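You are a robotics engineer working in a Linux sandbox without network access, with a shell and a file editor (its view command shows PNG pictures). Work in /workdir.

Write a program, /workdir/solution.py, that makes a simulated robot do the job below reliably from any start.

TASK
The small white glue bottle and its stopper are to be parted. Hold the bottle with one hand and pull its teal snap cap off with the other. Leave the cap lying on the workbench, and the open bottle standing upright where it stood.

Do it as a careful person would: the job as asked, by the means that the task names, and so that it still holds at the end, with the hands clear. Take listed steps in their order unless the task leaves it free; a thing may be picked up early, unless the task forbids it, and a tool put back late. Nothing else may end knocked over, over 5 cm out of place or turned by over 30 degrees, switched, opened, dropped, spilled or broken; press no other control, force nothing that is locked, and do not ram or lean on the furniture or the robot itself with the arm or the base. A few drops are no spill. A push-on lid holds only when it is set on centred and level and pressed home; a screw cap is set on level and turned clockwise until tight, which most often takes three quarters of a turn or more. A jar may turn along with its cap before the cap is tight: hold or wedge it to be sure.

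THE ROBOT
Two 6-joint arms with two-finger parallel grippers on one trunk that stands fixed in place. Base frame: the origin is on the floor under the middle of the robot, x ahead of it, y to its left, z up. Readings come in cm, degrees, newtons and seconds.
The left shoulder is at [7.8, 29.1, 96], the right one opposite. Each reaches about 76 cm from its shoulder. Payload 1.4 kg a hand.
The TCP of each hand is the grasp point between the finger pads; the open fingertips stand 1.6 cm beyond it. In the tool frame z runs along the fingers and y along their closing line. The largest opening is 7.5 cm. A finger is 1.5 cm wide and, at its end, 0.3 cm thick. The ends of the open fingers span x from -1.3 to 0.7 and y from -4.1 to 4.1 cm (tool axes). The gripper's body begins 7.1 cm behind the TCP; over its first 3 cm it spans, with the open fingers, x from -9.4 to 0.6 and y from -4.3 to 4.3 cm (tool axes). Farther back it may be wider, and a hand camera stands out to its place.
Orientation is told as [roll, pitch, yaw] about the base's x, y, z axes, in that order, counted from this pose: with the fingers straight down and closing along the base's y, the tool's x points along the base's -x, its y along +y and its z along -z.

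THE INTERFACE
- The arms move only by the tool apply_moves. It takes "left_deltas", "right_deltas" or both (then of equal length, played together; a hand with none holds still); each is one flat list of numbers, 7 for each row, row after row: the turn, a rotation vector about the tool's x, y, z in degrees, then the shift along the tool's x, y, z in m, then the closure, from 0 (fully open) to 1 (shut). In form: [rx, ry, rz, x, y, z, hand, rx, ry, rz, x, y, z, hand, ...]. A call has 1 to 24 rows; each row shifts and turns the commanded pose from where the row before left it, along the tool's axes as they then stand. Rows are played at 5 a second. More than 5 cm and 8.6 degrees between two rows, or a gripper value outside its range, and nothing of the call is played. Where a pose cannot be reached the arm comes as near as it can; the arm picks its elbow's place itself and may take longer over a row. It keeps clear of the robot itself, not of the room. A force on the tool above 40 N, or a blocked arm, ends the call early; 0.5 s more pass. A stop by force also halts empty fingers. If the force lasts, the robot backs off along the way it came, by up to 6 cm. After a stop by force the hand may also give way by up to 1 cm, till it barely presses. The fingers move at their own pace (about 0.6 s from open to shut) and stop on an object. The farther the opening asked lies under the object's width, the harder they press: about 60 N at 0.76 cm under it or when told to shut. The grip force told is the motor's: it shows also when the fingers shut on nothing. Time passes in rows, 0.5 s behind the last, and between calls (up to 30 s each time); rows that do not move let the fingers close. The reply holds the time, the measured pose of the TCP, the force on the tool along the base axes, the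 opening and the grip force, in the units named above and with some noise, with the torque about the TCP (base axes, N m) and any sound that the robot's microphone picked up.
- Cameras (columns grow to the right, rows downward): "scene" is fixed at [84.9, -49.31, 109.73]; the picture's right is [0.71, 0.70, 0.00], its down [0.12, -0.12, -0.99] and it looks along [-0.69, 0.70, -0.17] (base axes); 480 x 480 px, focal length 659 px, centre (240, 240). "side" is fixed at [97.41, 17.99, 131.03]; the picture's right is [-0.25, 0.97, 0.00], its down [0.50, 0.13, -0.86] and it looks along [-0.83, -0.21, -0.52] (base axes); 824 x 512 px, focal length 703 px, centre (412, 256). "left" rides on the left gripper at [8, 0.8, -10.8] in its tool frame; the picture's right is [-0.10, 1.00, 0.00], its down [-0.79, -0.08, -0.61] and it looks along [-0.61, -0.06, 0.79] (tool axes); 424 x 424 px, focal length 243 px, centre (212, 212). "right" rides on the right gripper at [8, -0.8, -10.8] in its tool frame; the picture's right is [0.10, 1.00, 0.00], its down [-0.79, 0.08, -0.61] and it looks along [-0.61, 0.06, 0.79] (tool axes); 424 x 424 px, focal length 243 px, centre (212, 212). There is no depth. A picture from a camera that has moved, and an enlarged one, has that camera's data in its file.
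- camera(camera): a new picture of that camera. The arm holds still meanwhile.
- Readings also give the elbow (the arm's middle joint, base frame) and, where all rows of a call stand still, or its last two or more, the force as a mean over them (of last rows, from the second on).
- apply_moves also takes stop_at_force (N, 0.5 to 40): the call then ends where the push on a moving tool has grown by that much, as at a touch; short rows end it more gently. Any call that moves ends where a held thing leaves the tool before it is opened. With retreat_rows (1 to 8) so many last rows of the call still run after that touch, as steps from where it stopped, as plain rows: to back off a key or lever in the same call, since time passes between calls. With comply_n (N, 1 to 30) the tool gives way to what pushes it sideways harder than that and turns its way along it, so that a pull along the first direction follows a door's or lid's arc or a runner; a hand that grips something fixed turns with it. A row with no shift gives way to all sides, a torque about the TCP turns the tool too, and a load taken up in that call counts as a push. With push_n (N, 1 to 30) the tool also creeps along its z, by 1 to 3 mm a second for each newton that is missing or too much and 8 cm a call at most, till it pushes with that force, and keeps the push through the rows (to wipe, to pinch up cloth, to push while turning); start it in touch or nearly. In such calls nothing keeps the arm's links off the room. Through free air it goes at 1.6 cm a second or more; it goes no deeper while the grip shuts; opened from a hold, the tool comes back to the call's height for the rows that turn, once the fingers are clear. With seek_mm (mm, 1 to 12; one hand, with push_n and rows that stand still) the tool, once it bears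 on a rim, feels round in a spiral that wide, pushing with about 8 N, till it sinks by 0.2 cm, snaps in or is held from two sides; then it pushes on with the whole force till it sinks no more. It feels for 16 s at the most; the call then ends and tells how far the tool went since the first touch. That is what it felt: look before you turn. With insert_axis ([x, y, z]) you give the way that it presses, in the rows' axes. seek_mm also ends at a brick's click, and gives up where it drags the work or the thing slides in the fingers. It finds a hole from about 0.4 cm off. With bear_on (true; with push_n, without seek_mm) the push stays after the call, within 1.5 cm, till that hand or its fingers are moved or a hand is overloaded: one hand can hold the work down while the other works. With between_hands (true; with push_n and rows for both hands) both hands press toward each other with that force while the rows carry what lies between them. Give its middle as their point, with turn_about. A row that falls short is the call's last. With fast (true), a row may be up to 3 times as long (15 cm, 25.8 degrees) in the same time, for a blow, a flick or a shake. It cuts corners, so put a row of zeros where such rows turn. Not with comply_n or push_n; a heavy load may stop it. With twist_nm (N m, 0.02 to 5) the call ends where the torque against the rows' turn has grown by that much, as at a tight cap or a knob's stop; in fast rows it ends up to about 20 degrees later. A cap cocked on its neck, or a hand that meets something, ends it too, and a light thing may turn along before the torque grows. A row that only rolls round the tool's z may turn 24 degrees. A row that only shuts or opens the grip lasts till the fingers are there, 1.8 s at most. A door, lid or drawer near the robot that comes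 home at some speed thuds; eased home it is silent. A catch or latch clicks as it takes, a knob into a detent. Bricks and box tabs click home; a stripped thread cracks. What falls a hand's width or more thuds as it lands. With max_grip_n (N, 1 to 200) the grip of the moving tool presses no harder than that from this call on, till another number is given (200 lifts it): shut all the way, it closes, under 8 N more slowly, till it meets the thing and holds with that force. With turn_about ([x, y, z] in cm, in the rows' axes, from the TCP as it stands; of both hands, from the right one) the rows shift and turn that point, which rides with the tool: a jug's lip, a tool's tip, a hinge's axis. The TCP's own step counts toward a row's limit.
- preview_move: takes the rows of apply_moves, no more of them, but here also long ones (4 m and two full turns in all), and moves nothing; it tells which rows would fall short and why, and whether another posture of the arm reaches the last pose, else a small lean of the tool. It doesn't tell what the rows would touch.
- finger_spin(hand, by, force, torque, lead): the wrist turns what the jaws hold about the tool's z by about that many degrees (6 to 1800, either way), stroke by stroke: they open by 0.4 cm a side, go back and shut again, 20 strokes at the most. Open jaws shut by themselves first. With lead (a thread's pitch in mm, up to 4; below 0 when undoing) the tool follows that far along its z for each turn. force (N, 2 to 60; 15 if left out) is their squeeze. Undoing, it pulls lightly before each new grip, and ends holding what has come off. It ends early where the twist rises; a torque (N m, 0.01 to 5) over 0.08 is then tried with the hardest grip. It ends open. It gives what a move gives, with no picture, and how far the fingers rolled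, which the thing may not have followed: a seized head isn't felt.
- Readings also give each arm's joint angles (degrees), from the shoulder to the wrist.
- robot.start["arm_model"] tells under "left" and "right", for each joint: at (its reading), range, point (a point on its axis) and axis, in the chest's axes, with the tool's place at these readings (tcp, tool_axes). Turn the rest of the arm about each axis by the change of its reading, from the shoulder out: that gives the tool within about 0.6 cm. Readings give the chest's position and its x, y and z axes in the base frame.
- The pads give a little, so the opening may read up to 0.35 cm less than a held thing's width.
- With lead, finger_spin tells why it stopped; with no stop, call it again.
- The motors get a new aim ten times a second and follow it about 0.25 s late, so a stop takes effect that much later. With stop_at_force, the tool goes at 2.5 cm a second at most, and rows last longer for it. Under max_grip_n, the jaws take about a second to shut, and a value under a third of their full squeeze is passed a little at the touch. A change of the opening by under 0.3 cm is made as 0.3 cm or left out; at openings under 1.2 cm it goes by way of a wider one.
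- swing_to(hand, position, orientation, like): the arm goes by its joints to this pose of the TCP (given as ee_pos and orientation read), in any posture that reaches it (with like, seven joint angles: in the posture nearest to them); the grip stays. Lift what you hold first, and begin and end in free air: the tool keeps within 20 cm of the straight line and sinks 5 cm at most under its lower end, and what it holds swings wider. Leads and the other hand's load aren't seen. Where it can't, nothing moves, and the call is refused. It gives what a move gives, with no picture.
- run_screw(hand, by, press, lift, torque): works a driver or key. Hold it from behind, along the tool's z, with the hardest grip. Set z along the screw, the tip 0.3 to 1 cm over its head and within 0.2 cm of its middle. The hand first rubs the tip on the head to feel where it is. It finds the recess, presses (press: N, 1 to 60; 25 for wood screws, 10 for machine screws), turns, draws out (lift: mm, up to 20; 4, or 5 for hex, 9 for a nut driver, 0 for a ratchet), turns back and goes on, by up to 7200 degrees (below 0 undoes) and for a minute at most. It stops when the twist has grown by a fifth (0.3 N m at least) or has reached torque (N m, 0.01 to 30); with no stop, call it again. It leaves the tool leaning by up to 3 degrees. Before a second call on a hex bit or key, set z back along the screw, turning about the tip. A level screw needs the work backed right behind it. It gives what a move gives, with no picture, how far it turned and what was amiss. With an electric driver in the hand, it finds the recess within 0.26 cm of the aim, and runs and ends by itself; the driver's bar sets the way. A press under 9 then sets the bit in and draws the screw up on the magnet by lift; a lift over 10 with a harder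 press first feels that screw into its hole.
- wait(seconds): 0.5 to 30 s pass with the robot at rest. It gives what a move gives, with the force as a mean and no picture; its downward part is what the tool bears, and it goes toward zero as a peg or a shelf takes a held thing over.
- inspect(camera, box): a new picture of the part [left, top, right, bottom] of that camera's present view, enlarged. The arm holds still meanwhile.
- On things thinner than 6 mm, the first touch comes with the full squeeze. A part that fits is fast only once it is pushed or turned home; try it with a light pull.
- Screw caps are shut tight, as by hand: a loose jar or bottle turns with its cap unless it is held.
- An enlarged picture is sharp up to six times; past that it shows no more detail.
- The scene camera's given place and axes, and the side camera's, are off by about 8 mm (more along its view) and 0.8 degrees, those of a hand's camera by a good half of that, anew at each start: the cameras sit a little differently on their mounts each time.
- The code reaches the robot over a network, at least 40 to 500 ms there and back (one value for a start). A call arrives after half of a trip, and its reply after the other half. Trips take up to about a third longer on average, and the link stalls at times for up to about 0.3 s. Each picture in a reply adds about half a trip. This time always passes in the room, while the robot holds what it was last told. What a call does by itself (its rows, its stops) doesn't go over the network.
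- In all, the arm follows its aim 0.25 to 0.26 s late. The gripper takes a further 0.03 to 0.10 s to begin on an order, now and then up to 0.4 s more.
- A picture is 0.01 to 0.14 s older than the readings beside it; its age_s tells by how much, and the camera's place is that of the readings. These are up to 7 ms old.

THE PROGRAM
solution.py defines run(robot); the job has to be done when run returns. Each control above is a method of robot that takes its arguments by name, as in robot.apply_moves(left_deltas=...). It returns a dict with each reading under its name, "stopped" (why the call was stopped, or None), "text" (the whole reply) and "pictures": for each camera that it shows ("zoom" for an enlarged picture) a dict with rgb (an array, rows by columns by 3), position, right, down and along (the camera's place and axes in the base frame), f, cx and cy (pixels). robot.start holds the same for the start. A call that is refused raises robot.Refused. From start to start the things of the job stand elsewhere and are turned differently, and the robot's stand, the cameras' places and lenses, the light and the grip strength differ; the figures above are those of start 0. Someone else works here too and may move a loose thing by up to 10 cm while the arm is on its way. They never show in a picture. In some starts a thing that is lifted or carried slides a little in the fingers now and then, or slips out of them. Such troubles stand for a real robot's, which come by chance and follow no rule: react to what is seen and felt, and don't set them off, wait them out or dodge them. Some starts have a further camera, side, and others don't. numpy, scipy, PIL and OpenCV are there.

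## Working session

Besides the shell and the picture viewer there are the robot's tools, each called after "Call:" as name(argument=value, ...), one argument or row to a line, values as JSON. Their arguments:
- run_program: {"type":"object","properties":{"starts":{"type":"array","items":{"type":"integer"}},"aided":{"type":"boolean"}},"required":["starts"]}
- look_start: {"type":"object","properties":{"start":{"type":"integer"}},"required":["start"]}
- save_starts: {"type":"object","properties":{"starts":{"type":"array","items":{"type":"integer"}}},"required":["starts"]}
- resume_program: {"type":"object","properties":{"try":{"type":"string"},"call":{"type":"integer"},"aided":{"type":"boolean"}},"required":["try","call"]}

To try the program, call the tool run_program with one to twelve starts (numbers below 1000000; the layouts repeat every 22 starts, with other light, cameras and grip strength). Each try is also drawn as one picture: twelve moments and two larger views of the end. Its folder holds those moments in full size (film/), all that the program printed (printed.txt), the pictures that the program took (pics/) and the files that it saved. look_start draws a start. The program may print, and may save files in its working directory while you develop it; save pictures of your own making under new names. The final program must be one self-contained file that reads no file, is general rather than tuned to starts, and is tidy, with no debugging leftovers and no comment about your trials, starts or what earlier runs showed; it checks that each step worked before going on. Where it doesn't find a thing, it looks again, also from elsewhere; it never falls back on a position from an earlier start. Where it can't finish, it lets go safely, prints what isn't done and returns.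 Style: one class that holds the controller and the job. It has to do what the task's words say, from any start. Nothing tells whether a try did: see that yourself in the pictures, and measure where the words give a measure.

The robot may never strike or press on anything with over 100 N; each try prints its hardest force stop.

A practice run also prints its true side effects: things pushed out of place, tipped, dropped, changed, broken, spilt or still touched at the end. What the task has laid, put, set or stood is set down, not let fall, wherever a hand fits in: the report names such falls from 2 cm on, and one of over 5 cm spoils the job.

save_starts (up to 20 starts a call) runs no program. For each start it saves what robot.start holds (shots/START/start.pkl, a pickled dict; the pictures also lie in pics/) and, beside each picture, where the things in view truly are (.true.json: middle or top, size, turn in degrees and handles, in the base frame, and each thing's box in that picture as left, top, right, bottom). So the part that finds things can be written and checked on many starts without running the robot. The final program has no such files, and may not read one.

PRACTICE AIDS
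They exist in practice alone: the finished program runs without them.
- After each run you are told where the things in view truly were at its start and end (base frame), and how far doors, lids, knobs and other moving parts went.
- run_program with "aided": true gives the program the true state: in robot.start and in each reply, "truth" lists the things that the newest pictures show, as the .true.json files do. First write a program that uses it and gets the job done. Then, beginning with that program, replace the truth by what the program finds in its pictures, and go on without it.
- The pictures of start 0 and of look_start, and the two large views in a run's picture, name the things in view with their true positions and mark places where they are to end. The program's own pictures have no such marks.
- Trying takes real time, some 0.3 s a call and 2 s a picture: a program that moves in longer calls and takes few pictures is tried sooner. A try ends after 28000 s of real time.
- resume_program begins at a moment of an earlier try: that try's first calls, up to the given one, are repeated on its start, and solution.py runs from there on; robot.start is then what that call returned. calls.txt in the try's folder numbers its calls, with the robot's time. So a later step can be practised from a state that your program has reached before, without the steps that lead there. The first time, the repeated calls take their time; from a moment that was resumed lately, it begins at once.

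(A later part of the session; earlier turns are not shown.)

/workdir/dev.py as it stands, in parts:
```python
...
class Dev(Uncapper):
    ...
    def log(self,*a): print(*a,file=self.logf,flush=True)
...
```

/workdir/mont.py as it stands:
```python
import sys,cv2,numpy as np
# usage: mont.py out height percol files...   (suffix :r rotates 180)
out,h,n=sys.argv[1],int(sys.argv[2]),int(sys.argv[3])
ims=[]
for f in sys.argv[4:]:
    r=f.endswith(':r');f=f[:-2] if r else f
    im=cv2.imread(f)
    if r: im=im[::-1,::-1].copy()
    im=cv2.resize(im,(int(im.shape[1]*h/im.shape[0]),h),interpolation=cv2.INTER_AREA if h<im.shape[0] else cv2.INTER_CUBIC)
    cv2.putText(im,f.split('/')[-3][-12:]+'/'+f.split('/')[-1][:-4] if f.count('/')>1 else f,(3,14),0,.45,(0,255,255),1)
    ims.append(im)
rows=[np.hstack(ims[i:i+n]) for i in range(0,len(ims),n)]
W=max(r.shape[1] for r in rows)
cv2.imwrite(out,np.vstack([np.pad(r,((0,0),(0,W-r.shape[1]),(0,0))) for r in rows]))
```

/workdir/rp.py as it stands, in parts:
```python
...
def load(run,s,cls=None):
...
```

Call:
run_program(
  starts=[0,1,13,17,7,12,19,15,16,18,20,21],
)

```text
start 0: the program ran to its end; ended at 138 s after 95 calls; force stops 0; side effects: none; picture: runs/024_start0/film.png
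truly, at the start (base frame, cm): instant glue bottle middle [55.8, 0.0, 82.3], turned -90.0 degrees; glue cap middle [55.8, 0.0, 86.0], turned -90.0 degrees
truly, at the end (base frame, cm): instant glue bottle middle [55.6, -0.4, 82.3], turned -91.0 degrees; glue cap middle [59.6, 21.2, 78.6], turned -106.0 degrees
fault 0 stand
F 13

start 1: the program ran to its end; ended at 121 s after 86 calls; force stops 0; side effects: none; picture: runs/024_start1/film.png
truly, at the start (base frame, cm): instant glue bottle middle [61.7, 5.0, 82.3], turned -90.0 degrees; glue cap middle [61.7, 5.0, 86.0], turned -90.0 degrees
truly, at the end (base frame, cm): instant glue bottle middle [61.5, 5.1, 82.3], turned -91.0 degrees; glue cap middle [64.4, 29.7, 78.6], turned 84.0 degrees
fault 1 stand
F 13

start 13: the program ran to its end; ended at 195 s after 151 calls; force stops 0; side effects: none; picture: runs/024_start13/film.png
truly, at the start (base frame, cm): instant glue bottle middle [67.3, -5.0, 82.3], turned -90.0 degrees; glue cap middle [67.3, -5.0, 86.0], turned -90.0 degrees
truly, at the end (base frame, cm): instant glue bottle middle [67.1, -4.7, 82.3], turned -89.0 degrees; glue cap middle [70.2, -26.7, 79.4], turned -155.0 degrees
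fault 13 stand
Not done: the cap is off, but was not seen lying on the bench.
F 17

start 17: the program ran to its end; ended at 183 s after 149 calls; force stops 0; side effects: none; picture: runs/024_start17/film.png
truly, at the start (base frame, cm): instant glue bottle middle [72.0, 3.0, 82.3], turned -90.0 degrees
truly, at the end (base frame, cm): instant glue bottle middle [71.7, 3.1, 82.3], turned -90.0 degrees; glue cap middle [68.0, 26.3, 78.6], turned 99.0 degrees
fault 17 stand
F 17

start 7: the program ran to its end; ended at 168 s after 168 calls; force stops 1, the hardest at 73 N; side effects: none; picture: runs/024_start7/film.png
truly, at the start (base frame, cm): instant glue bottle middle [72.0, -9.6, 82.3], turned -90.0 degrees
truly, at the end (base frame, cm): instant glue bottle middle [65.8, -13.4, 82.3], turned -86.0 degrees; glue cap middle [65.8, -13.4, 86.0], turned -86.0 degrees; teaspoon middle [98.0, -11.5, 78.7], turned -8.0 degrees; paper sheet middle [100.5, -35.0, 78.0], its own corners [[89.7, -20.4, 78.0], [90.3, -50.0, 78.0], [111.2, -49.7, 78.0], [110.7, -20.0, 78.0]], 100% lying open
fault 7 push
Setback: stopped in row 4 (left hand): the force on the tool passed its limit at 73 N (the readings are from after the stop); the commanded pose is now the measured one
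Setback: the bench's edge was not found
Setback: the bench's edge was not found
Setback: the bench's edge was not found
Setback: the bench's edge was not found
Not done: the cap is still on.
F None

start 12: the program ran to its end; ended at 258 s after 178 calls; force stops 0; side effects: glue was pushed out of place; picture: runs/024_start12/film.png
truly, at the start (base frame, cm): instant glue bottle middle [62.0, -9.4, 82.3], turned -90.0 degrees; glue cap middle [62.0, -9.4, 86.0], turned -90.0 degrees
truly, at the end (base frame, cm): instant glue bottle middle [65.8, -16.1, 82.3], turned -94.0 degrees; glue cap middle [56.3, -29.1, 78.6], turned -86.0 degrees
fault 12 push
F 17

start 19: the program ran to its end; ended at 216 s after 175 calls; force stops 0; side effects: glue was pushed out of place; picture: runs/024_start19/film.png
truly, at the start (base frame, cm): instant glue bottle middle [67.0, 3.4, 82.3], turned -90.0 degrees
truly, at the end (base frame, cm): instant glue bottle middle [70.2, 10.6, 82.3], turned -94.0 degrees; glue cap middle [63.2, 29.8, 78.6], turned -90.0 degrees
fault 19 push
F 11

start 15: the program ran to its end; ended at 183 s after 190 calls; force stops 0; side effects: glue tipped; glue was pushed out of place; picture: runs/024_start15/film.png
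truly, at the start (base frame, cm): instant glue bottle middle [67.0, -17.1, 82.3], turned -90.0 degrees; glue cap middle [67.0, -17.1, 86.0], turned -90.0 degrees
truly, at the end (base frame, cm): instant glue bottle middle [61.8, -19.5, 79.4], turned -65.0 degrees; glue cap middle [58.4, -21.0, 79.4], turned -65.0 degrees
fault 15 drop1
Setback: injected slip
Setback: the bottle was not found
Setback: the bottle was not found
Setback: the bottle was not found
Setback: the bottle was not found
Not done: the cap is still on.
F None

start 16: the program ran to its end; ended at 198 s after 167 calls; force stops 0; side effects: none; picture: runs/024_start16/film.png
truly, at the start (base frame, cm): instant glue bottle middle [62.0, 7.6, 82.3], turned -90.0 degrees; glue cap middle [62.0, 7.6, 86.0], turned -90.0 degrees
truly, at the end (base frame, cm): instant glue bottle middle [62.2, 7.6, 82.3], turned -90.0 degrees; glue cap middle [57.5, 30.3, 78.6], turned -92.0 degrees
fault 16 drop2
Setback: injected slip
F 11

start 18: the program ran to its end; ended at 213 s after 142 calls; force stops 0; side effects: none; picture: runs/024_start18/film.png
truly, at the start (base frame, cm): instant glue bottle middle [59.6, 5.0, 82.3], turned -90.0 degrees; glue cap middle [59.6, 5.0, 86.0], turned -90.0 degrees
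truly, at the end (base frame, cm): instant glue bottle middle [59.4, 4.9, 82.3], turned -91.0 degrees; glue cap middle [61.7, 27.1, 78.6], turned -96.0 degrees
fault 18 slipcap
Setback: injected: left the tool
F 15

start 20: the program ran to its end; ended at 246 s after 160 calls; force stops 0; side effects: none; picture: runs/024_start20/film.png
truly, at the start (base frame, cm): instant glue bottle middle [72.0, -8.1, 82.3], turned -90.0 degrees
truly, at the end (base frame, cm): instant glue bottle middle [72.0, -8.1, 82.3], turned -88.0 degrees; glue cap middle [68.9, -31.4, 78.6], turned -88.0 degrees
fault 20 noscene
F 15

start 21: the program ran to its end; ended at 234 s after 171 calls; force stops 0; side effects: none; picture: runs/024_start21/film.png
truly, at the start (base frame, cm): instant glue bottle middle [62.0, -17.1, 82.3], turned -90.0 degrees; glue cap middle [62.0, -17.1, 86.0], turned -90.0 degrees
truly, at the end (base frame, cm): instant glue bottle middle [62.1, -16.7, 82.3], turned -87.0 degrees; glue cap middle [57.9, -30.9, 78.6], turned -83.0 degrees
fault 21 moved3
Setback: the bottle is not where it was last seen
F 11
```

```bash
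cd /workdir && grep -n -B30 -A45 'passed its limit' runs/024_start7/log.txt | cut -c1-230 | head -130
```

```text
117-== measure right
118-mv r t90 [ 55.35 -15.87  88.5 ] lag [-0.12  0.12 -0.6 ] [-0.2  0.9 -0.1] F [2.7, 1.8, -1.0] gap 7.5 0.1 q5 -9.3 
119-  placed [-0.2   0.18 -0.06]
120-FIT 19 right ('0.96', array([ 66.61, -13.02,  79.09]), 'd', array([ 0.54, -0.06,  0.04]), array([ 0.5, -0.8]), 'teal 0.39 0.31 -0.01')
121-EDGE (np.float64(3.2999999999996774), np.float64(-0.0))
122-== way_to_edge
123-  -> [0. 0. 0.]
124-mv r t93 [ 44.49 -35.66 100.36] lag [-0.06  0.24  0.2 ] [ 0.2 -0.5  0.2] F [-3.9, 2.2, -1.8] gap 7.5 0.0 q5 58.9 
125-  placed [0.06 0.12 0.81]
126-== free_spot right
127-  -> [ 67.31 -30.02  78.83]
128-== measure left
129-mv l t96 [57.36 -7.67 88.33] lag [ 1.73 -0.49  1.28] [ 8.2 11.   1.8] F [-0.7, 0.5, 2.0] gap 7.5 0.1 q5 57.8 
130-  placed [ 1.73 -0.49  1.28]
131-FIT 22 left ('0.94', array([ 66.42, -14.76,  78.82]), 'd', array([ 1.94, -1.16,  1.27]), array([-0.5, -1.9]), 'teal 0.34 0.32 -0.16')
132-EDGE (np.float64(3.0999999999996746), np.float64(-0.0))
133-== grasp left bottle -40.0 2.0 20
134-mv l t97 [57.35 -7.67 88.31] lag [ 1.72 -0.49  1.26] [ 8.2 11.   1.8] F [-0.4, 1.3, 0.8] gap 7.5 0.1 q5 57.8 
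135-mv l t100 [ 60.17 -10.38  88.35] lag [0.53 0.   2.29] [31.8 42.4  3.6] F [-3.4, 1.5, 1.2] gap 7.5 0.1 q5 45.8 
136-mv l t101 [ 61.09 -11.25  88.37] lag [ 0.25 -0.38  3.34] [53.2 71.1  3.9] F [-2.9, 2.4, 0.7] gap 7.5 0.1 q5 41.5 
137-mv l t102 [ 61.09 -11.24  88.36] lag [-0.03 -0.75  4.39] [ 73.7 100.6   4.4] F [-3.0, 2.0, 0.1] gap 7.5 0.1 q5 41.5 
138-mv l t103 [ 61.09 -11.24  88.34] lag [-0.3  -1.12  5.41] [ 93.9 130.2   4.6] F [-2.9, 1.4, 0.6] gap 7.5 0.1 q5 41.5 
139-  placed [-0.28 -0.37  1.02]
140-FIT 24 left ('0.85', array([ 66.75, -13.99,  79.11]), 'd', array([0.24, 0.78, 0.29]), array([-1.6, -1.9]), 'teal 0.33 0.37 -0.10')
141-mv l t104 [ 61.09 -11.23  88.33] lag [-3.2   1.03  3.22] [21.6 30.   0.4] F [-3.2, 2.1, 0.3] gap 7.5 0.1 q5 41.5 
142-mv l t104 [ 61.1  -11.19  88.32] lag [-6.38  2.09  6.44] [43.1 60.   0.8] F [-3.9, 1.9, 1.4] gap 7.5 0.1 q5 41.5 
143-mv l t105 [ 61.1  -11.18  88.31] lag [-9.57  3.17  9.64] [64.7 90.   1.2] F [-2.8, 1.3, 0.5] gap 7.5 0.0 q5 41.5 
144-mv l t106 [ 61.1  -11.18  88.29] lag [-12.75   4.25  12.82] [ 86.3 119.9   1.6] F [-2.7, 2.4, 1.2] gap 7.5 0.0 q5 41.5 
145-  placed [-3.19  1.08  3.18]
146-FIT 25 left ('0.83', array([ 66.76, -13.99,  79.13]), 'd', array([-0.01,  0.  ,  0.01]), array([-1.8, -1.8]), 'teal 0.33 0.37 -0.09')
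147:mv l t108 [ 65.79 -12.67  94.39] lag [0. 0. 0.] [0. 0. 0.] F [-8.7, 5.6, 1.6] gap 7.5 0.1 q5 -58.0 stopped in row 4 (left hand): the force on the tool passed its limit at 73 N (the readings are from after the stop); the comman
148-== let_go
149-== release right
150-mv r t108 [ 44.52 -35.71 100.29] lag [-0.03  0.19  0.13] [ 0.3 -0.4  0.1] F [0.2, 0.0, 0.3] gap 7.5 0.0 q5 59.0 
151-mv r t110 [ 44.53 -35.71 100.14] lag [0.07 0.25 0.72] [ 0.5 -1.5  0.3] F [-0.4, 0.4, 2.0] gap 7.5 0.0 q5 58.9 
152-  placed [0.1  0.07 0.59]
153-== release left
154-mv l t110 [ 65.67 -12.84  94.39] lag [-0.12 -0.17  0.  ] [ 0.   0.1 -0. ] F [-5.3, 3.3, 0.7] gap 7.5 0.1 q5 -57.9 
155-mv l t111 [ 65.68 -12.85  94.39] lag [ 21.13 -21.24  -5.16] [ -33.1 -101.6  -34.4] F [-5.1, 2.7, 0.7] gap 7.5 0.0 q5 -57.9 
156-  placed [ 21.25 -21.07  -5.16]
157-== locate
158-FIT 26 scene ('0.84', array([ 64.51, -13.61,  77.73]), 'd', array([0.07, 0.18, 0.18]), array([-0. ,  0.1]), 'teal 0.39 0.05 -0.01')
159-FIT 27 scene ('0.87', array([ 64.44, -13.64,  77.66]), 'd', array([-0.09, -0.  , -0.08]), array([-0.2,  0.4]), 'teal 0.38 0.10 -0.01')
160-== get_ready
161-mv l t113 [ 65.68 -12.85  94.38] lag [ 21.24 -21.21  -5.28] [ -33.  -101.6  -34.4] F [-4.5, 3.1, 0.5] gap 7.5 0.0 q5 -57.9 
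162-  placed [ 21.24 -21.21  -5.28]
163-mv r t114 [ 44.47 -35.76  99.5 ] lag [0.09 0.13 0.54] [ 0.4 -1.3  0.2] F [-0.7, 0.6, 0.3] gap 7.5 0.1 q5 59.1 
164-  placed [ 0.03 -0.12 -0.16]
165-== check_bottle
166-== measure right
167-mv r t116 [ 53.92 -16.65  87.56] lag [0.16 0.09 0.94] [ 0.4 -1.2  0.1] F [0.1, -0.4, 2.2] gap 7.5 0.0 q5 -13.9 
168-  placed [ 0.07 -0.04  0.4 ]
169-FIT 28 right ('0.94', array([ 66.43, -12.83,  79.07]), 'd', array([1.98, 0.73, 1.41]), array([-0.1, -1. ]), 'teal 0.38 0.29 -0.01')
170-EDGE (np.float64(3.399999999999679), np.float64(-0.0))
171-== way_to_edge
172-  -> [0. 0. 0.]
173-mv r t120 [ 44.2  -35.46  98.95] lag [-0.09  0.28  0.24] [ 0.4 -0.9 -0.2] F [-3.9, 1.5, -1.8] gap 7.5 0.0 q5 57.9 
174-  placed [-0.24  0.18 -0.71]
175-== free_spot right
176-  -> [ 67.03 -29.82  78.76]
177-== measure left
178-mv l t121 [ 65.73 -12.87  94.36] lag [10.1  -5.81  7.2 ] [-41.1 -59.8  -7.6] F [-4.8, 3.2, -0.4] gap 7.5 0.1 q5 -57.6 
179-  placed [10.1  -5.81  7.2 ]
180-FIT 31 left ('0.84', array([ 66.25, -13.16,  79.11]), 'd', array([1.58, 0.42, 1.45]), array([-2.6, -0.7]), 'teal 0.33 -0.00 0.00')
181-EDGE None
182-mv l t122 [ 65.73 -12.87  94.36] lag [10.48 -7.33  2.65] [-41.3 -57.2  -8.9] F [-4.0, 3.2, 1.0] gap 7.5 0.1 q5 -57.6 
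183-  placed [10.48 -7.33  2.65]
184-FIT 33 left ('1.00', array([ 66.4 , -13.13,  79.14]), 'd', array([ 0.04, -0.01,  0.02]), array([-3.8, -1.1]), 'teal 0.32 -0.00 0.00')
185-EDGE None
186-== let_go
187-== release right
188-mv r t123 [ 44.21 -35.47  98.97] lag [-0.08  0.27  0.26] [ 0.4 -0.9 -0.2] F [-3.7, 1.0, -1.5] gap 7.5 0.0 q5 58.0 
189-mv r t124 [ 44.54 -35.59  99.68] lag [0.02 0.32 0.28] [ 0.2 -0.9  0. ] F [-2.7, 1.5, -2.1] gap 7.5 0.0 q5 59.3 
190-  placed [0.1  0.05 0.02]
191-== release left
192-mv l t125 [ 65.74 -12.88  94.36] lag [10.49 -7.34  2.65] [-41.3 -57.2  -8.9] F [-4.0, 3.1, 0.3] gap 7.5 0.1 q5 -57.6 
```

View /workdir/runs/024_start7/film.png

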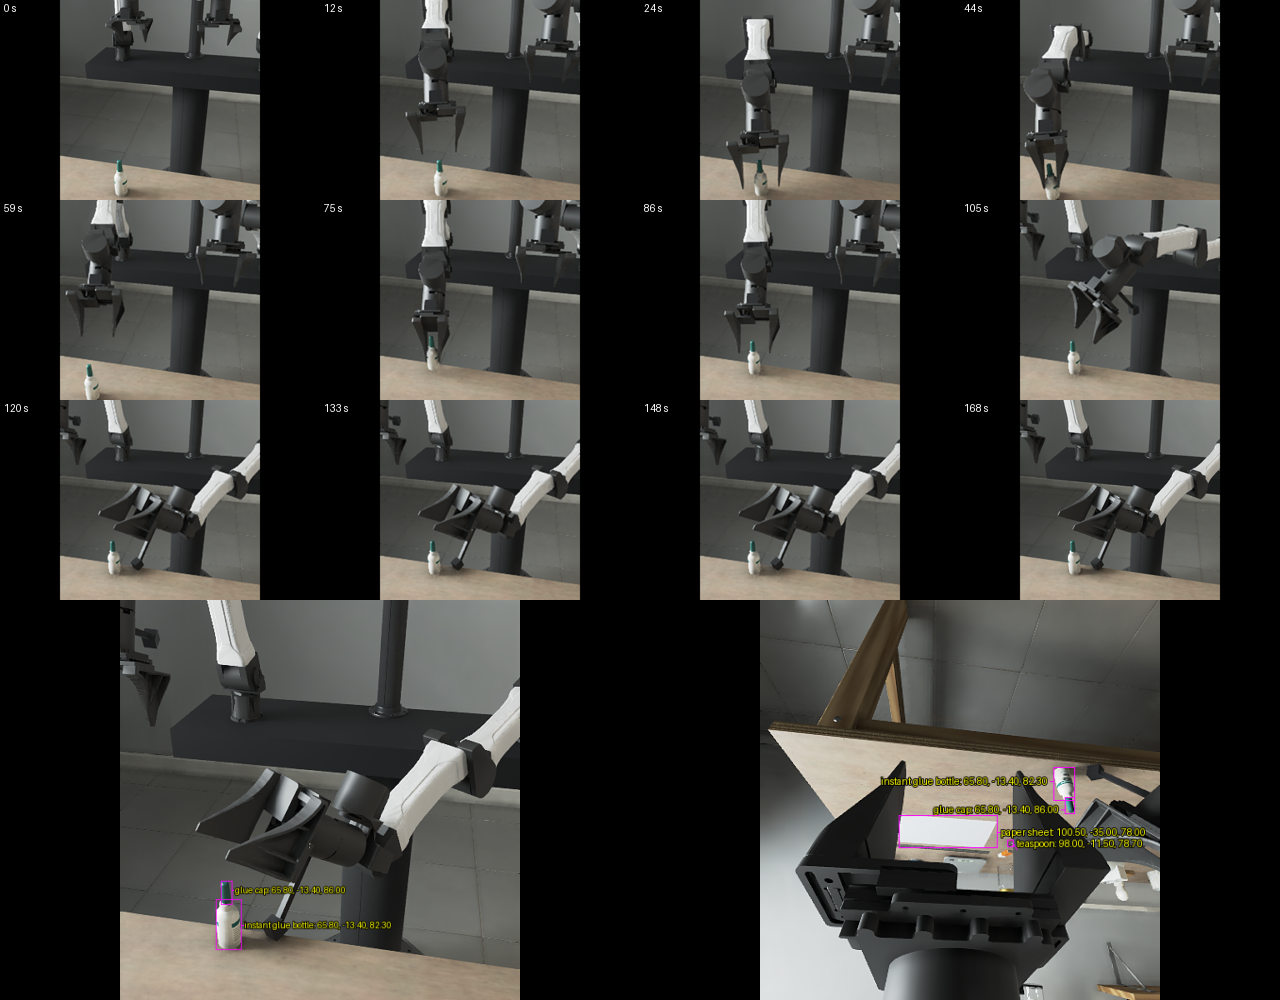

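```bash
cd /workdir && grep -n ' l t' runs/024_start7/log.txt | head -12 | cut -c1-200; echo; grep -n ' l t' runs/023_start7/log.txt | head -16 | cut -c1-200; head -30 runs/024_start7/calls.txt | cut -c1-200; python - <<'EOF'
import pickle,numpy as np
s=pickle.load(open('/workdir/shots/7/start.pkl','rb'))
print(s['arm_model']['left']); print(s['chest position'])
EOF
```

```text
6:mv l t3 [50.59 12.02 99.89] lag [-0.24 -0.18  0.3 ] [-0.5 -0.1  0. ] F [-2.4, -0.3, -1.0] gap 7.5 0.0 q5 74.3 
71:mv l t55 [52.01  9.81 99.8 ] lag [-1.52  3.46  0.55] [-1.  -0.6 -0.3] F [-4.9, 2.7, -0.9] gap 7.5 0.0 q5 85.9 
129:mv l t96 [57.36 -7.67 88.33] lag [ 1.73 -0.49  1.28] [ 8.2 11.   1.8] F [-0.7, 0.5, 2.0] gap 7.5 0.1 q5 57.8 
134:mv l t97 [57.35 -7.67 88.31] lag [ 1.72 -0.49  1.26] [ 8.2 11.   1.8] F [-0.4, 1.3, 0.8] gap 7.5 0.1 q5 57.8 
135:mv l t100 [ 60.17 -10.38  88.35] lag [0.53 0.   2.29] [31.8 42.4  3.6] F [-3.4, 1.5, 1.2] gap 7.5 0.1 q5 45.8 
136:mv l t101 [ 61.09 -11.25  88.37] lag [ 0.25 -0.38  3.34] [53.2 71.1  3.9] F [-2.9, 2.4, 0.7] gap 7.5 0.1 q5 41.5 
137:mv l t102 [ 61.09 -11.24  88.36] lag [-0.03 -0.75  4.39] [ 73.7 100.6   4.4] F [-3.0, 2.0, 0.1] gap 7.5 0.1 q5 41.5 
138:mv l t103 [ 61.09 -11.24  88.34] lag [-0.3  -1.12  5.41] [ 93.9 130.2   4.6] F [-2.9, 1.4, 0.6] gap 7.5 0.1 q5 41.5 
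141:mv l t104 [ 61.09 -11.23  88.33] lag [-3.2   1.03  3.22] [21.6 30.   0.4] F [-3.2, 2.1, 0.3] gap 7.5 0.1 q5 41.5 
142:mv l t104 [ 61.1  -11.19  88.32] lag [-6.38  2.09  6.44] [43.1 60.   0.8] F [-3.9, 1.9, 1.4] gap 7.5 0.1 q5 41.5 
143:mv l t105 [ 61.1  -11.18  88.31] lag [-9.57  3.17  9.64] [64.7 90.   1.2] F [-2.8, 1.3, 0.5] gap 7.5 0.0 q5 41.5 
144:mv l t106 [ 61.1  -11.18  88.29] lag [-12.75   4.25  12.82] [ 86.3 119.9   1.6] F [-2.7, 2.4, 1.2] gap 7.5 0.0 q5 41.5 

6:mv l t3 [50.63 11.94 99.82] lag [-0.2  -0.26  0.24] [-0.4 -0.1 -0.3] F [-10.5, 3.3, -5.4] gap 7.5 0.0 q5 74.4 
71:mv l t54 [51.93  9.61 99.85] lag [-1.45  3.63  0.57] [-0.7 -0.7 -0.5] F [-2.0, 1.0, -0.4] gap 7.5 0.1 q5 86.5 
135:mv l t101 [56.29 -7.13 87.27] lag [0.26 0.46 0.26] [0.2 0.  1. ] F [1.2, 1.1, 1.7] gap 7.5 0.0 q5 2.9 
140:mv l t102 [56.28 -7.14 87.26] lag [0.25 0.45 0.25] [0.2 0.  1. ] F [0.1, 0.7, 1.4] gap 7.5 0.1 q5 2.9 
141:mv l t104 [ 60.84 -11.3   86.93] lag [-0.22  0.06 -0.4 ] [0.7 0.8 0.6] F [-4.7, 3.2, 1.9] gap 7.5 0.2 q5 -54.5 
142:mv l t106 [ 61.35 -10.81  87.28] lag [-0.18  0.16 -0.71] [1.  0.8 0.6] F [-3.9, 2.1, 1.6] gap 7.5 0.0 q5 -55.2 
143:mv l t107 [ 61.31 -10.86  87.33] lag [-0.18  0.2  -0.96] [0.9 1.  0.5] F [-1.7, 1.3, 0.3] gap 7.5 0.0 q5 -55.2 
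144:mv l t108 [ 61.29 -10.89  87.35] lag [-0.2   0.22 -1.2 ] [0.8 1.2 0.4] F [-2.8, 1.0, 0.5] gap 7.5 0.1 q5 -55.2 
147:mv l t109 [ 64.25 -12.36  86.83] lag [-0.24 -0.05  0.06] [-0.3  0.1  0.5] F [-2.1, 1.0, 0.5] gap 7.5 0.1 q5 -50.1 
148:mv l t110 [ 64.37 -12.02  85.51] lag [-0.16  0.02  0.  ] [-0.3  0.   0.6] F [-6.2, 3.4, 2.5] gap 7.5 0.1 q5 -49.0 
151:mv l t111 [ 66.33 -13.44  84.14] lag [-0.04  0.11  0.15] [-0.4  0.1  0.6] F [-7.9, 5.4, 3.2] gap 7.5 0.1 q5 -42.0 
152:mv l t112 [ 66.23 -13.52  83.89] lag [-0.01  0.12  0.05] [-0.3  0.2  0.6] F [-7.1, 5.0, 3.4] gap 7.5 0.1 q5 -42.0 
155:mv l t114 [ 66.17 -13.69  84.22] lag [0.24 0.21 0.3 ] [-0.  -0.1  0.5] F [-0.3, 0.9, 1.8] gap 7.5 0.0 q5 -43.9 
156:mv l t115 [ 65.98 -13.7   83.82] lag [0.3  0.28 0.14] [0.3 0.  0.4] F [0.1, 1.2, 0.8] gap 7.5 0.1 q5 -44.0 
159:mv l t116 [ 65.77 -13.72  80.8 ] lag [ 0.07  0.5  -0.54] [1.1 0.5 0.1] F [-5.5, 4.1, 3.6] gap 7.5 0.0 q5 -46.2 
160:mv l t117 [ 66.06 -14.02  81.84] lag [ 0.12  0.42 -0.19] [0.7 0.1 0.3] F [-5.9, 3.9, 3.3] gap 7.5 0.2 q5 -46.3 
1 0.1 s camera
2 0.3 s inspect
3 3.4 s apply_moves
4 3.5 s inspect
5 6.6 s apply_moves
6 6.7 s inspect
7 9.6 s apply_moves
8 9.7 s inspect
9 9.9 s camera
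10 11.0 s apply_moves
11 12.4 s apply_moves
12 13.4 s apply_moves
13 13.5 s inspect
14 14.8 s apply_moves
15 14.9 s inspect
16 16.2 s apply_moves
17 17.2 s apply_moves
18 18.2 s apply_moves
19 19.4 s apply_moves
20 19.5 s inspect
21 20.6 s apply_moves
22 21.6 s apply_moves
23 22.6 s apply_moves
24 23.6 s apply_moves
25 23.7 s inspect
26 24.9 s apply_moves
27 25.0 s inspect
28 26.1 s apply_moves
29 27.1 s apply_moves
30 28.1 s apply_moves
{'at': [41.47, 12.3, 0.0, 81.17, 86.34, 89.45, 41.35], 'range': [[-148.0, 173.0], [-88.0, 118.0], [0.0, 0.0], [2.0, 175.0], [-88.0, 88.0], [2.0, 178.0], [-118.0, 118.0]], 'point': [[6.0, 30.0, -4.09], [7.5, 28.67, 0.0], [7.5, 28.67, 0.0], [11.71, 24.95, 25.79], [30.31, 8.51, 30.3], [33.29, 5.88, 22.91], [30.31, 8.47, 19.37]], 'axis': [[0.0, 0.0, -1.0], [0.6622, 0.7493, 0.0], [0.0, 0.0, 0.0], [0.6622, 0.7493, 0.0], [0.6622, 0.7493, 0.0], [0.7493, -0.6622, 0.0031], [0.004, 0.0093, 1.0]], 'slides': [False, False, False, False, False, False, False], 'tcp': [25.86, 8.35, 6.28], 'tool_axes': [[-1.0, 0.0022, 0.004], [0.0021, 1.0, -0.0093], [-0.004, -0.0093, -1.0]]}
[0.0, -0.01, 95.99]
```

```bash
cd /workdir && grep -n -A75 'FAULT stand' runs/024_start13/log.txt | cut -c1-170 | sed -n '10,20p;38,76p'; ls runs/024_start13/pics | tail -12; python mont.py pics/a.png 424 3 $(ls runs/024_start13/pics/*_right.png | tail -6 | sed 's/$/:r/')
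```

```text
105-mv r t82 [ 67.01 -27.17  82.13] lag [0.08 0.2  0.64] [-0.2  0.   0.1] F [-1.0, -0.1, 1.5] gap 1.19 32.0 q5 -38.3 
106-mv r t83 [ 66.91 -27.18  81.22] lag [-0.02  0.19  0.43] [-0.2  0.3  0.1] F [-2.2, 0.4, 1.7] gap 1.19 32.0 q5 -39.3 
107-mv r t84 [ 66.98 -27.19  80.83] lag [0.05 0.18 0.74] [-0.2 -0.2  0.1] F [-2.4, 0.3, 2.3] gap 1.19 31.0 q5 -40.6 
108-mv r t85 [ 67.28 -27.19  80.79] lag [0.35 0.18 1.4 ] [-0.1 -1.2  0.1] F [-5.1, 0.4, 3.0] gap 1.19 31.8 q5 -42.1 
109-mv r t86 [ 67.52 -27.21  80.74] lag [0.59 0.16 2.05] [-0.1 -2.4  0.1] F [-5.5, -0.1, 5.3] gap 1.19 31.9 q5 -43.9 
110-mv r t87 [ 67.89 -27.16  80.71] lag [0.96 0.21 2.72] [-0.  -3.5  0.1] F [-5.8, 0.2, 6.2] gap 1.19 32.0 q5 -45.4 
111-mv r t88 [ 67.87 -27.18  80.84] lag [0.94 0.19 1.45] [-0.  -3.4  0.1] F [2.1, 0.9, -0.8] gap 1.19 31.7 q5 -45.1 
112-mv r t89 [ 67.48 -27.21  80.16] lag [0.55 0.16 0.77] [-0.1 -1.8  0.2] F [1.8, 0.7, -0.6] gap 2.19 0.0 q5 -43.7 
113-mv r t91 [ 67.06 -27.31  82.8 ] lag [ 0.13  0.06 -0.59] [-0.2  0.1  0. ] F [3.9, 0.2, -3.0] gap 2.19 0.0 q5 -37.0 
114-== release right
115-mv r t92 [ 67.08 -27.24  82.76] lag [ 0.15  0.13 -0.63] [-0.2  0.1  0. ] F [0.5, 0.5, -0.4] gap 3.39 0.1 q5 -37.2 
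133-EDGE (np.float64(4.299999999999692), np.float64(0.0))
134-== check_cap
135-mv r t109 [ 56.47 -34.32  87.59] lag [-0.17 -0.07  0.37] [-0.3 -0.2 -0.2] F [-6.5, 2.7, 0.5] gap 3.39 0.0 q5 -0.6 
136-  placed [-0.18  0.15 -0.23]
137-== find_cap right
138-  -> standing
139-== tip_cap
140-mv r t112 [ 63.9  -27.46  87.18] lag [-0.15 -0.15  0.71] [-0.1 -0.7  0.4] F [-9.0, 0.0, -0.4] gap 0.5 0.1 q5 33.9 
141-mv r t113 [ 63.88 -27.42  86.72] lag [-0.14 -0.2   0.59] [ 0.1 -0.3  0.2] F [-6.6, -0.1, -0.8] gap 0.5 0.1 q5 35.2 
142-  placed [ 0.01 -0.04 -0.12]
143-mv r t115 [ 64.12 -27.37  82.7 ] lag [ 0.1  -0.19  1.05] [ 0.1 -0.6  0.1] F [0.0, 0.0, 0.9] gap 0.5 0.1 q5 26.9 
144-mv r t116 [ 63.78 -27.39  81.79] lag [ 0.01 -0.21  0.6 ] [ 0.2 -0.2 -0.1] F [2.4, -0.6, 0.7] gap 0.5 0.1 q5 26.0 
145-mv r t117 [ 63.68 -27.39  81.81] lag [-0.18 -0.22  0.17] [ 0.2  0.5 -0.2] F [-5.7, -0.6, 0.0] gap 0.5 0.0 q5 26.4 
146-  placed [-0.19 -0.01 -0.43]
147-mv r t118 [ 69.43 -26.64  83.37] lag [-0.12  0.24  1.3 ] [ 0.2 -1.5  0.2] F [-6.2, -0.5, 2.4] gap 0.5 0.1 q5 47.3 
148-mv r t119 [ 69.46 -26.77  83.39] lag [-0.03  0.58  2.45] [ 0.1 -3.6  0.6] F [-2.5, 1.0, 3.4] gap 0.51 0.6 q5 47.1 
149-mv r t120 [ 69.59 -26.82  83.43] lag [0.19 0.87 3.64] [ 0.4 -5.9  1.1] F [2.3, 0.5, 1.2] gap 0.51 0.3 q5 47.9 
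150-  placed [0.22 0.29 1.19]
151-mv r t121 [ 68.82 -26.86  82.93] lag [-0.05  0.27 -4.91] [ 0.4 -0.2  0.6] F [-4.8, -0.3, 0.8] gap 0.5 0.1 q5 48.9 
152-mv r t122 [ 68.2  -27.21  82.89] lag [-0.72  0.19 -9.86] [0.2 1.1 0.5] F [-2.9, 0.3, 0.0] gap 0.5 0.1 q5 50.9 
153-mv r t123 [ 68.3  -27.59  83.95] lag [ -1.29  -0.27 -13.75] [0.1 1.8 0.2] F [-0.9, -0.2, 0.1] gap 0.5 0.0 q5 52.8 
154-  placed [-0.57 -0.46 -3.89]
155-mv r t125 [ 56.64 -34.39  87.11] lag [-0.01  0.08 -0.71] [-0.3  1.3 -0.5] F [7.5, -1.0, -2.8] gap 7.5 0.1 q5 0.9 
156-  placed [-0.01  0.08 -0.71]
157-== find_cap right
158-  -> standing
159-== tip_cap
160-mv r t128 [ 63.93 -27.45  88.01] lag [0.05 0.   0.46] [-0.2 -0.4  0.1] F [1.2, -0.3, 1.1] gap 1.0 0.0 q5 33.3 
161-mv r t130 [ 63.81 -27.29  86.88] lag [-0.02  0.09  0.5 ] [-0.3 -0.2  0.1] F [-4.3, -0.2, 0.2] gap 0.77 0.0 q5 35.0 
162-  placed [-0.06  0.09  0.04]
163-mv r t131 [ 64.11 -27.32  82.61] lag [0.22 0.14 0.87] [-0.2 -0.5  0.1] F [0.3, -0.2, 1.2] gap 0.77 0.0 q5 26.8 
164-mv r t132 [ 63.77 -27.34  81.96] lag [0.11 0.18 0.59] [-0.2 -0.2  0. ] F [1.8, -0.1, 1.6] gap 0.77 0.1 q5 26.0 
165-mv r t133 [ 63.75 -27.41  81.94] lag [-0.01  0.14  0.29] [-0.2  0.1 -0. ] F [-3.9, -0.1, 0.0] gap 0.77 0.0 q5 26.1 
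166-  placed [-0.12 -0.03 -0.3 ]
167-mv r t135 [ 69.18 -26.96  82.75] lag [-0.2   0.29  0.8 ] [-0.2 -0.9  0.1] F [-3.9, 0.8, 1.7] gap 0.77 0.3 q5 49.0 
168-mv r t136 [ 69.3  -26.69  82.87] lag [-0.27  0.71  1.43] [-0.  -2.3  0.6] F [-3.8, 1.0, 3.0] gap 0.78 0.1 q5 47.8 
169-mv r t137 [ 69.17 -26.88  82.82] lag [-0.47  0.93  2.01] [ 0.1 -3.3  0.9] F [-4.7, 0.6, 3.0] gap 0.77 0.2 q5 48.7 
170-  placed [-0.2   0.23  0.58]
171-mv r t138 [ 68.53 -27.11  82.67] lag [-0.81  0.95 -3.16] [ 0.2 -2.7  1. ] F [-1.7, -0.2, 0.6] gap 0.77 0.1 q5 50.8 
104_zoom.json
104_zoom.png
106_right.json
106_right.png
122_right.json
122_right.png
137_right.json
137_right.png
152_right.json
152_right.png
167_right.json
167_right.png
```

View /workdir/pics/a.png

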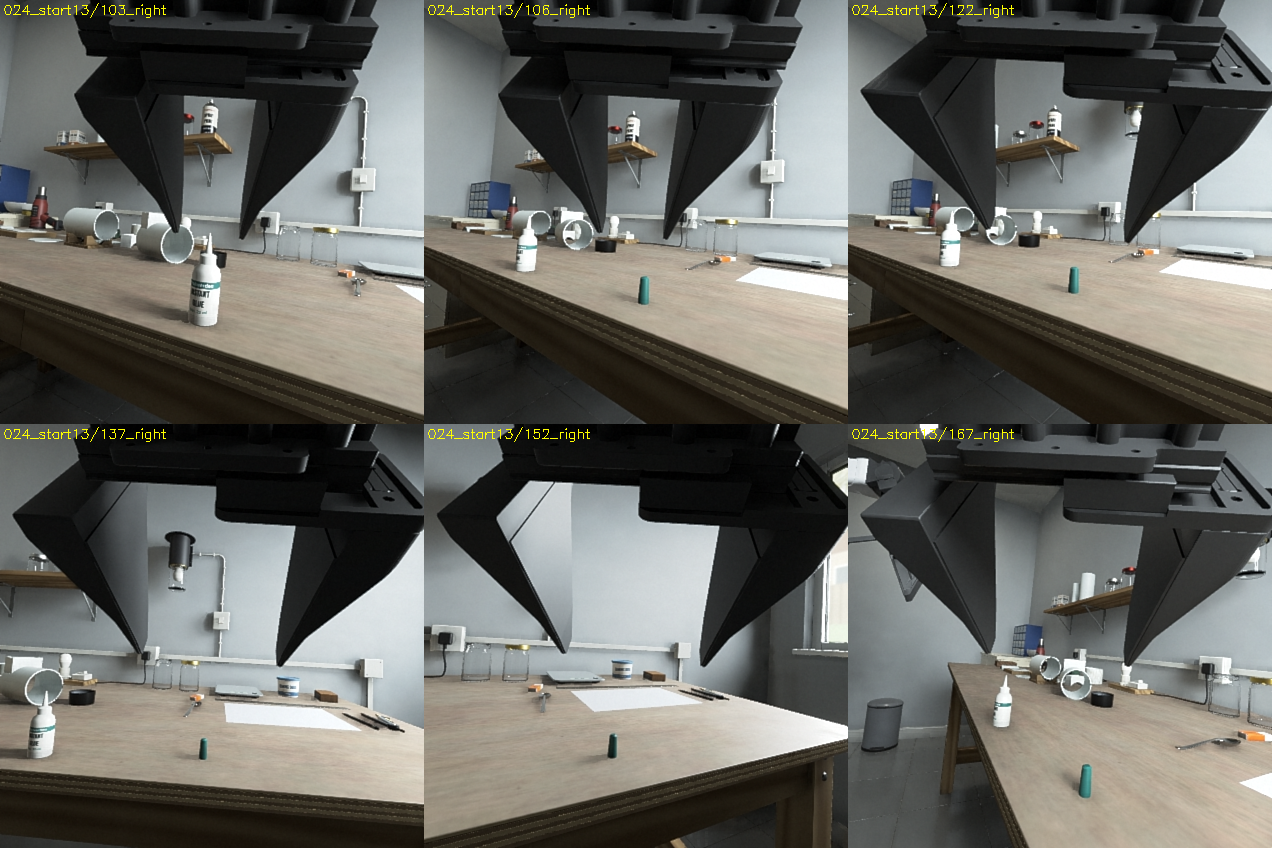

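```bash
cd /workdir && cat > lags.py <<'EOF'
import glob,re,sys,numpy as np
np.set_printoptions(precision=1,suppress=True,linewidth=200)
R=[]
for pat in sys.argv[1:]:
  for d in sorted(glob.glob('runs/%s_*'%pat)):
    L=open(d+'/log.txt').read().split('\n');sec=''
    for i,l in enumerate(L[:-1]):
        if l.startswith('=='):sec=l[3:]
        if l.startswith('mv') and L[i+1].startswith('  placed'):
            a=[np.array(x.replace(',',' ').split(),float) for x in re.findall(r'\[([^\]]*)\]',l)[:3]]
            R.append((np.linalg.norm(a[1]),np.linalg.norm(a[2]),d,sec,l[:130]))
for k in (0,1):
    for r in sorted(R,key=lambda r:-r[k])[:8]:print('%.1f %.1f'%r[:2],*r[2:])
    print()
EOF
python lags.py 017 018 019; cat res.py res.json res_code.py | head -60
```

```text
2.5 2.5 runs/017_start36 release left mv l t131 [40.95  3.54 98.8 ] lag [-0.83  0.6  -2.28] [-1.5 -2.  -0.4] F [0.6, -1.3, -0.8] gap 7.5 0.1 q5 66.2 
2.2 4.1 runs/019_start119 carry mv l t166 [67.41 -0.23 83.5 ] lag [ 1.07 -0.75  1.76] [-2.  -3.6 -0.1] F [5.5, -3.7, 1.6] gap 2.72 14.3 q5 14.9 
2.0 2.2 runs/018_start108 carry mv r t170 [66.47 -7.57 83.16] lag [-0.39 -0.39 -1.92] [-0.8  2.  -0.3] F [1.4, -0.8, -2.0] gap 2.72 13.1 q5 -8.2 
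1.9 2.2 runs/019_start113 carry mv r t51 [ 66.84 -12.71  85.16] lag [-0.61 -0.09 -1.78] [-0.6  2.1  0.1] F [2.4, 1.1, -2.3] gap 2.72 12.8 q5 9.8 
1.9 2.4 runs/019_start114 carry mv r t28 [61.73 -8.32 83.82] lag [-0.62 -0.22 -1.76] [-0.6  2.3  0.1] F [3.2, 0.6, -2.3] gap 2.72 14.9 q5 4.3 
1.9 2.4 runs/017_start36 release left mv l t128 [ 55.19 -13.24  93.24] lag [-0.55  0.74 -1.63] [-1.4 -1.9  0.2] F [-0.2, 0.8, -2.0] gap 7.5 0.1 q5 -15.4 
1.8 2.2 runs/018_start100 carry mv r t34 [61.48 -9.22 84.99] lag [-0.55 -0.2  -1.69] [-0.8  2.1  0.1] F [3.4, 0.9, -2.4] gap 2.73 13.9 q5 0.8 
1.8 2.0 runs/019_start117 carry mv r t158 [65.69 -9.1  84.32] lag [-0.39 -0.28 -1.71] [-0.6  1.9 -0.1] F [0.5, 0.2, -2.5] gap 2.7 13.6 q5 -6.7 

2.2 4.1 runs/019_start119 carry mv l t166 [67.41 -0.23 83.5 ] lag [ 1.07 -0.75  1.76] [-2.  -3.6 -0.1] F [5.5, -3.7, 1.6] gap 2.72 14.3 q5 14.9 
2.5 2.5 runs/017_start36 release left mv l t131 [40.95  3.54 98.8 ] lag [-0.83  0.6  -2.28] [-1.5 -2.  -0.4] F [0.6, -1.3, -0.8] gap 7.5 0.1 q5 66.2 
1.9 2.4 runs/019_start114 carry mv r t28 [61.73 -8.32 83.82] lag [-0.62 -0.22 -1.76] [-0.6  2.3  0.1] F [3.2, 0.6, -2.3] gap 2.72 14.9 q5 4.3 
1.9 2.4 runs/017_start36 release left mv l t128 [ 55.19 -13.24  93.24] lag [-0.55  0.74 -1.63] [-1.4 -1.9  0.2] F [-0.2, 0.8, -2.0] gap 7.5 0.1 q5 -15.4 
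1.7 2.3 runs/018_start102 carry mv r t28 [ 66.81 -17.84  82.71] lag [-0.65 -0.13 -1.61] [-0.1  2.3 -0. ] F [2.5, -0.5, -2.0] gap 2.71 13.8 q5 16.5 
1.8 2.2 runs/018_start100 carry mv r t34 [61.48 -9.22 84.99] lag [-0.55 -0.2  -1.69] [-0.8  2.1  0.1] F [3.4, 0.9, -2.4] gap 2.73 13.9 q5 0.8 
1.7 2.2 runs/017_start31 carry mv l t37 [60.93 -0.06 84.6 ] lag [-0.41  0.35 -1.58] [ 1.1  1.9 -0.2] F [0.8, 0.0, -1.8] gap 2.71 14.8 q5 4.1 
1.9 2.2 runs/019_start113 carry mv r t51 [ 66.84 -12.71  85.16] lag [-0.61 -0.09 -1.78] [-0.6  2.1  0.1] F [2.4, 1.1, -2.3] gap 2.72 12.8 q5 9.8 

def run(robot):
    import traceback,json
    cfg=json.load(open('/workdir/res.json'))
    now=robot.start
    class R:
        start=pickle.load(open('/workdir/shots/%d/start.pkl'%cfg['start'],'rb'))
        def __getattr__(s,k):return getattr(robot,k)
    d=Dev(R())
    st=pickle.load(open(cfg['state'],'rb'));st.pop('n',0)
    d.__dict__.update(st);d.saved=d.state;d.state=now;d.robot=robot
    try: exec(cfg['code'],globals(),dict(d=d,robot=robot))
    except Exception as e:
        d.log(traceback.format_exc());print('FAIL',repr(e)[:150])
{"start": 14, "state": "/workdir/runs/015_start14/state.pkl", "code": "exec(open('/workdir/res_code.py').read(),dict(globals(),d=d,robot=robot))"}now=d.state;d.state=d.saved
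press,draw=d.spring(d.holder),d.spring(d.puller)
d.state=now
d.aim={d.holder:press(-15),d.puller:draw(13)}
try:
    for f,rock in((13,0),(13.5,0),(14,0),(14.5,0),(15,0),(15.5,0)):
        p,R=draw(f)
        d.move({d.holder:press(-17),d.puller:(p,R)},step=.3,degrees=1,max_grip_n=34.5)
        if d.state.get('heard'):break
except RuntimeError as e:print(e)
print(f,d.gap(d.puller),d.state.get('heard'))
pic=d.picture(d.puller);cv2.imwrite('after.png',pic['rgb'][::-1,::-1,::-1])
```

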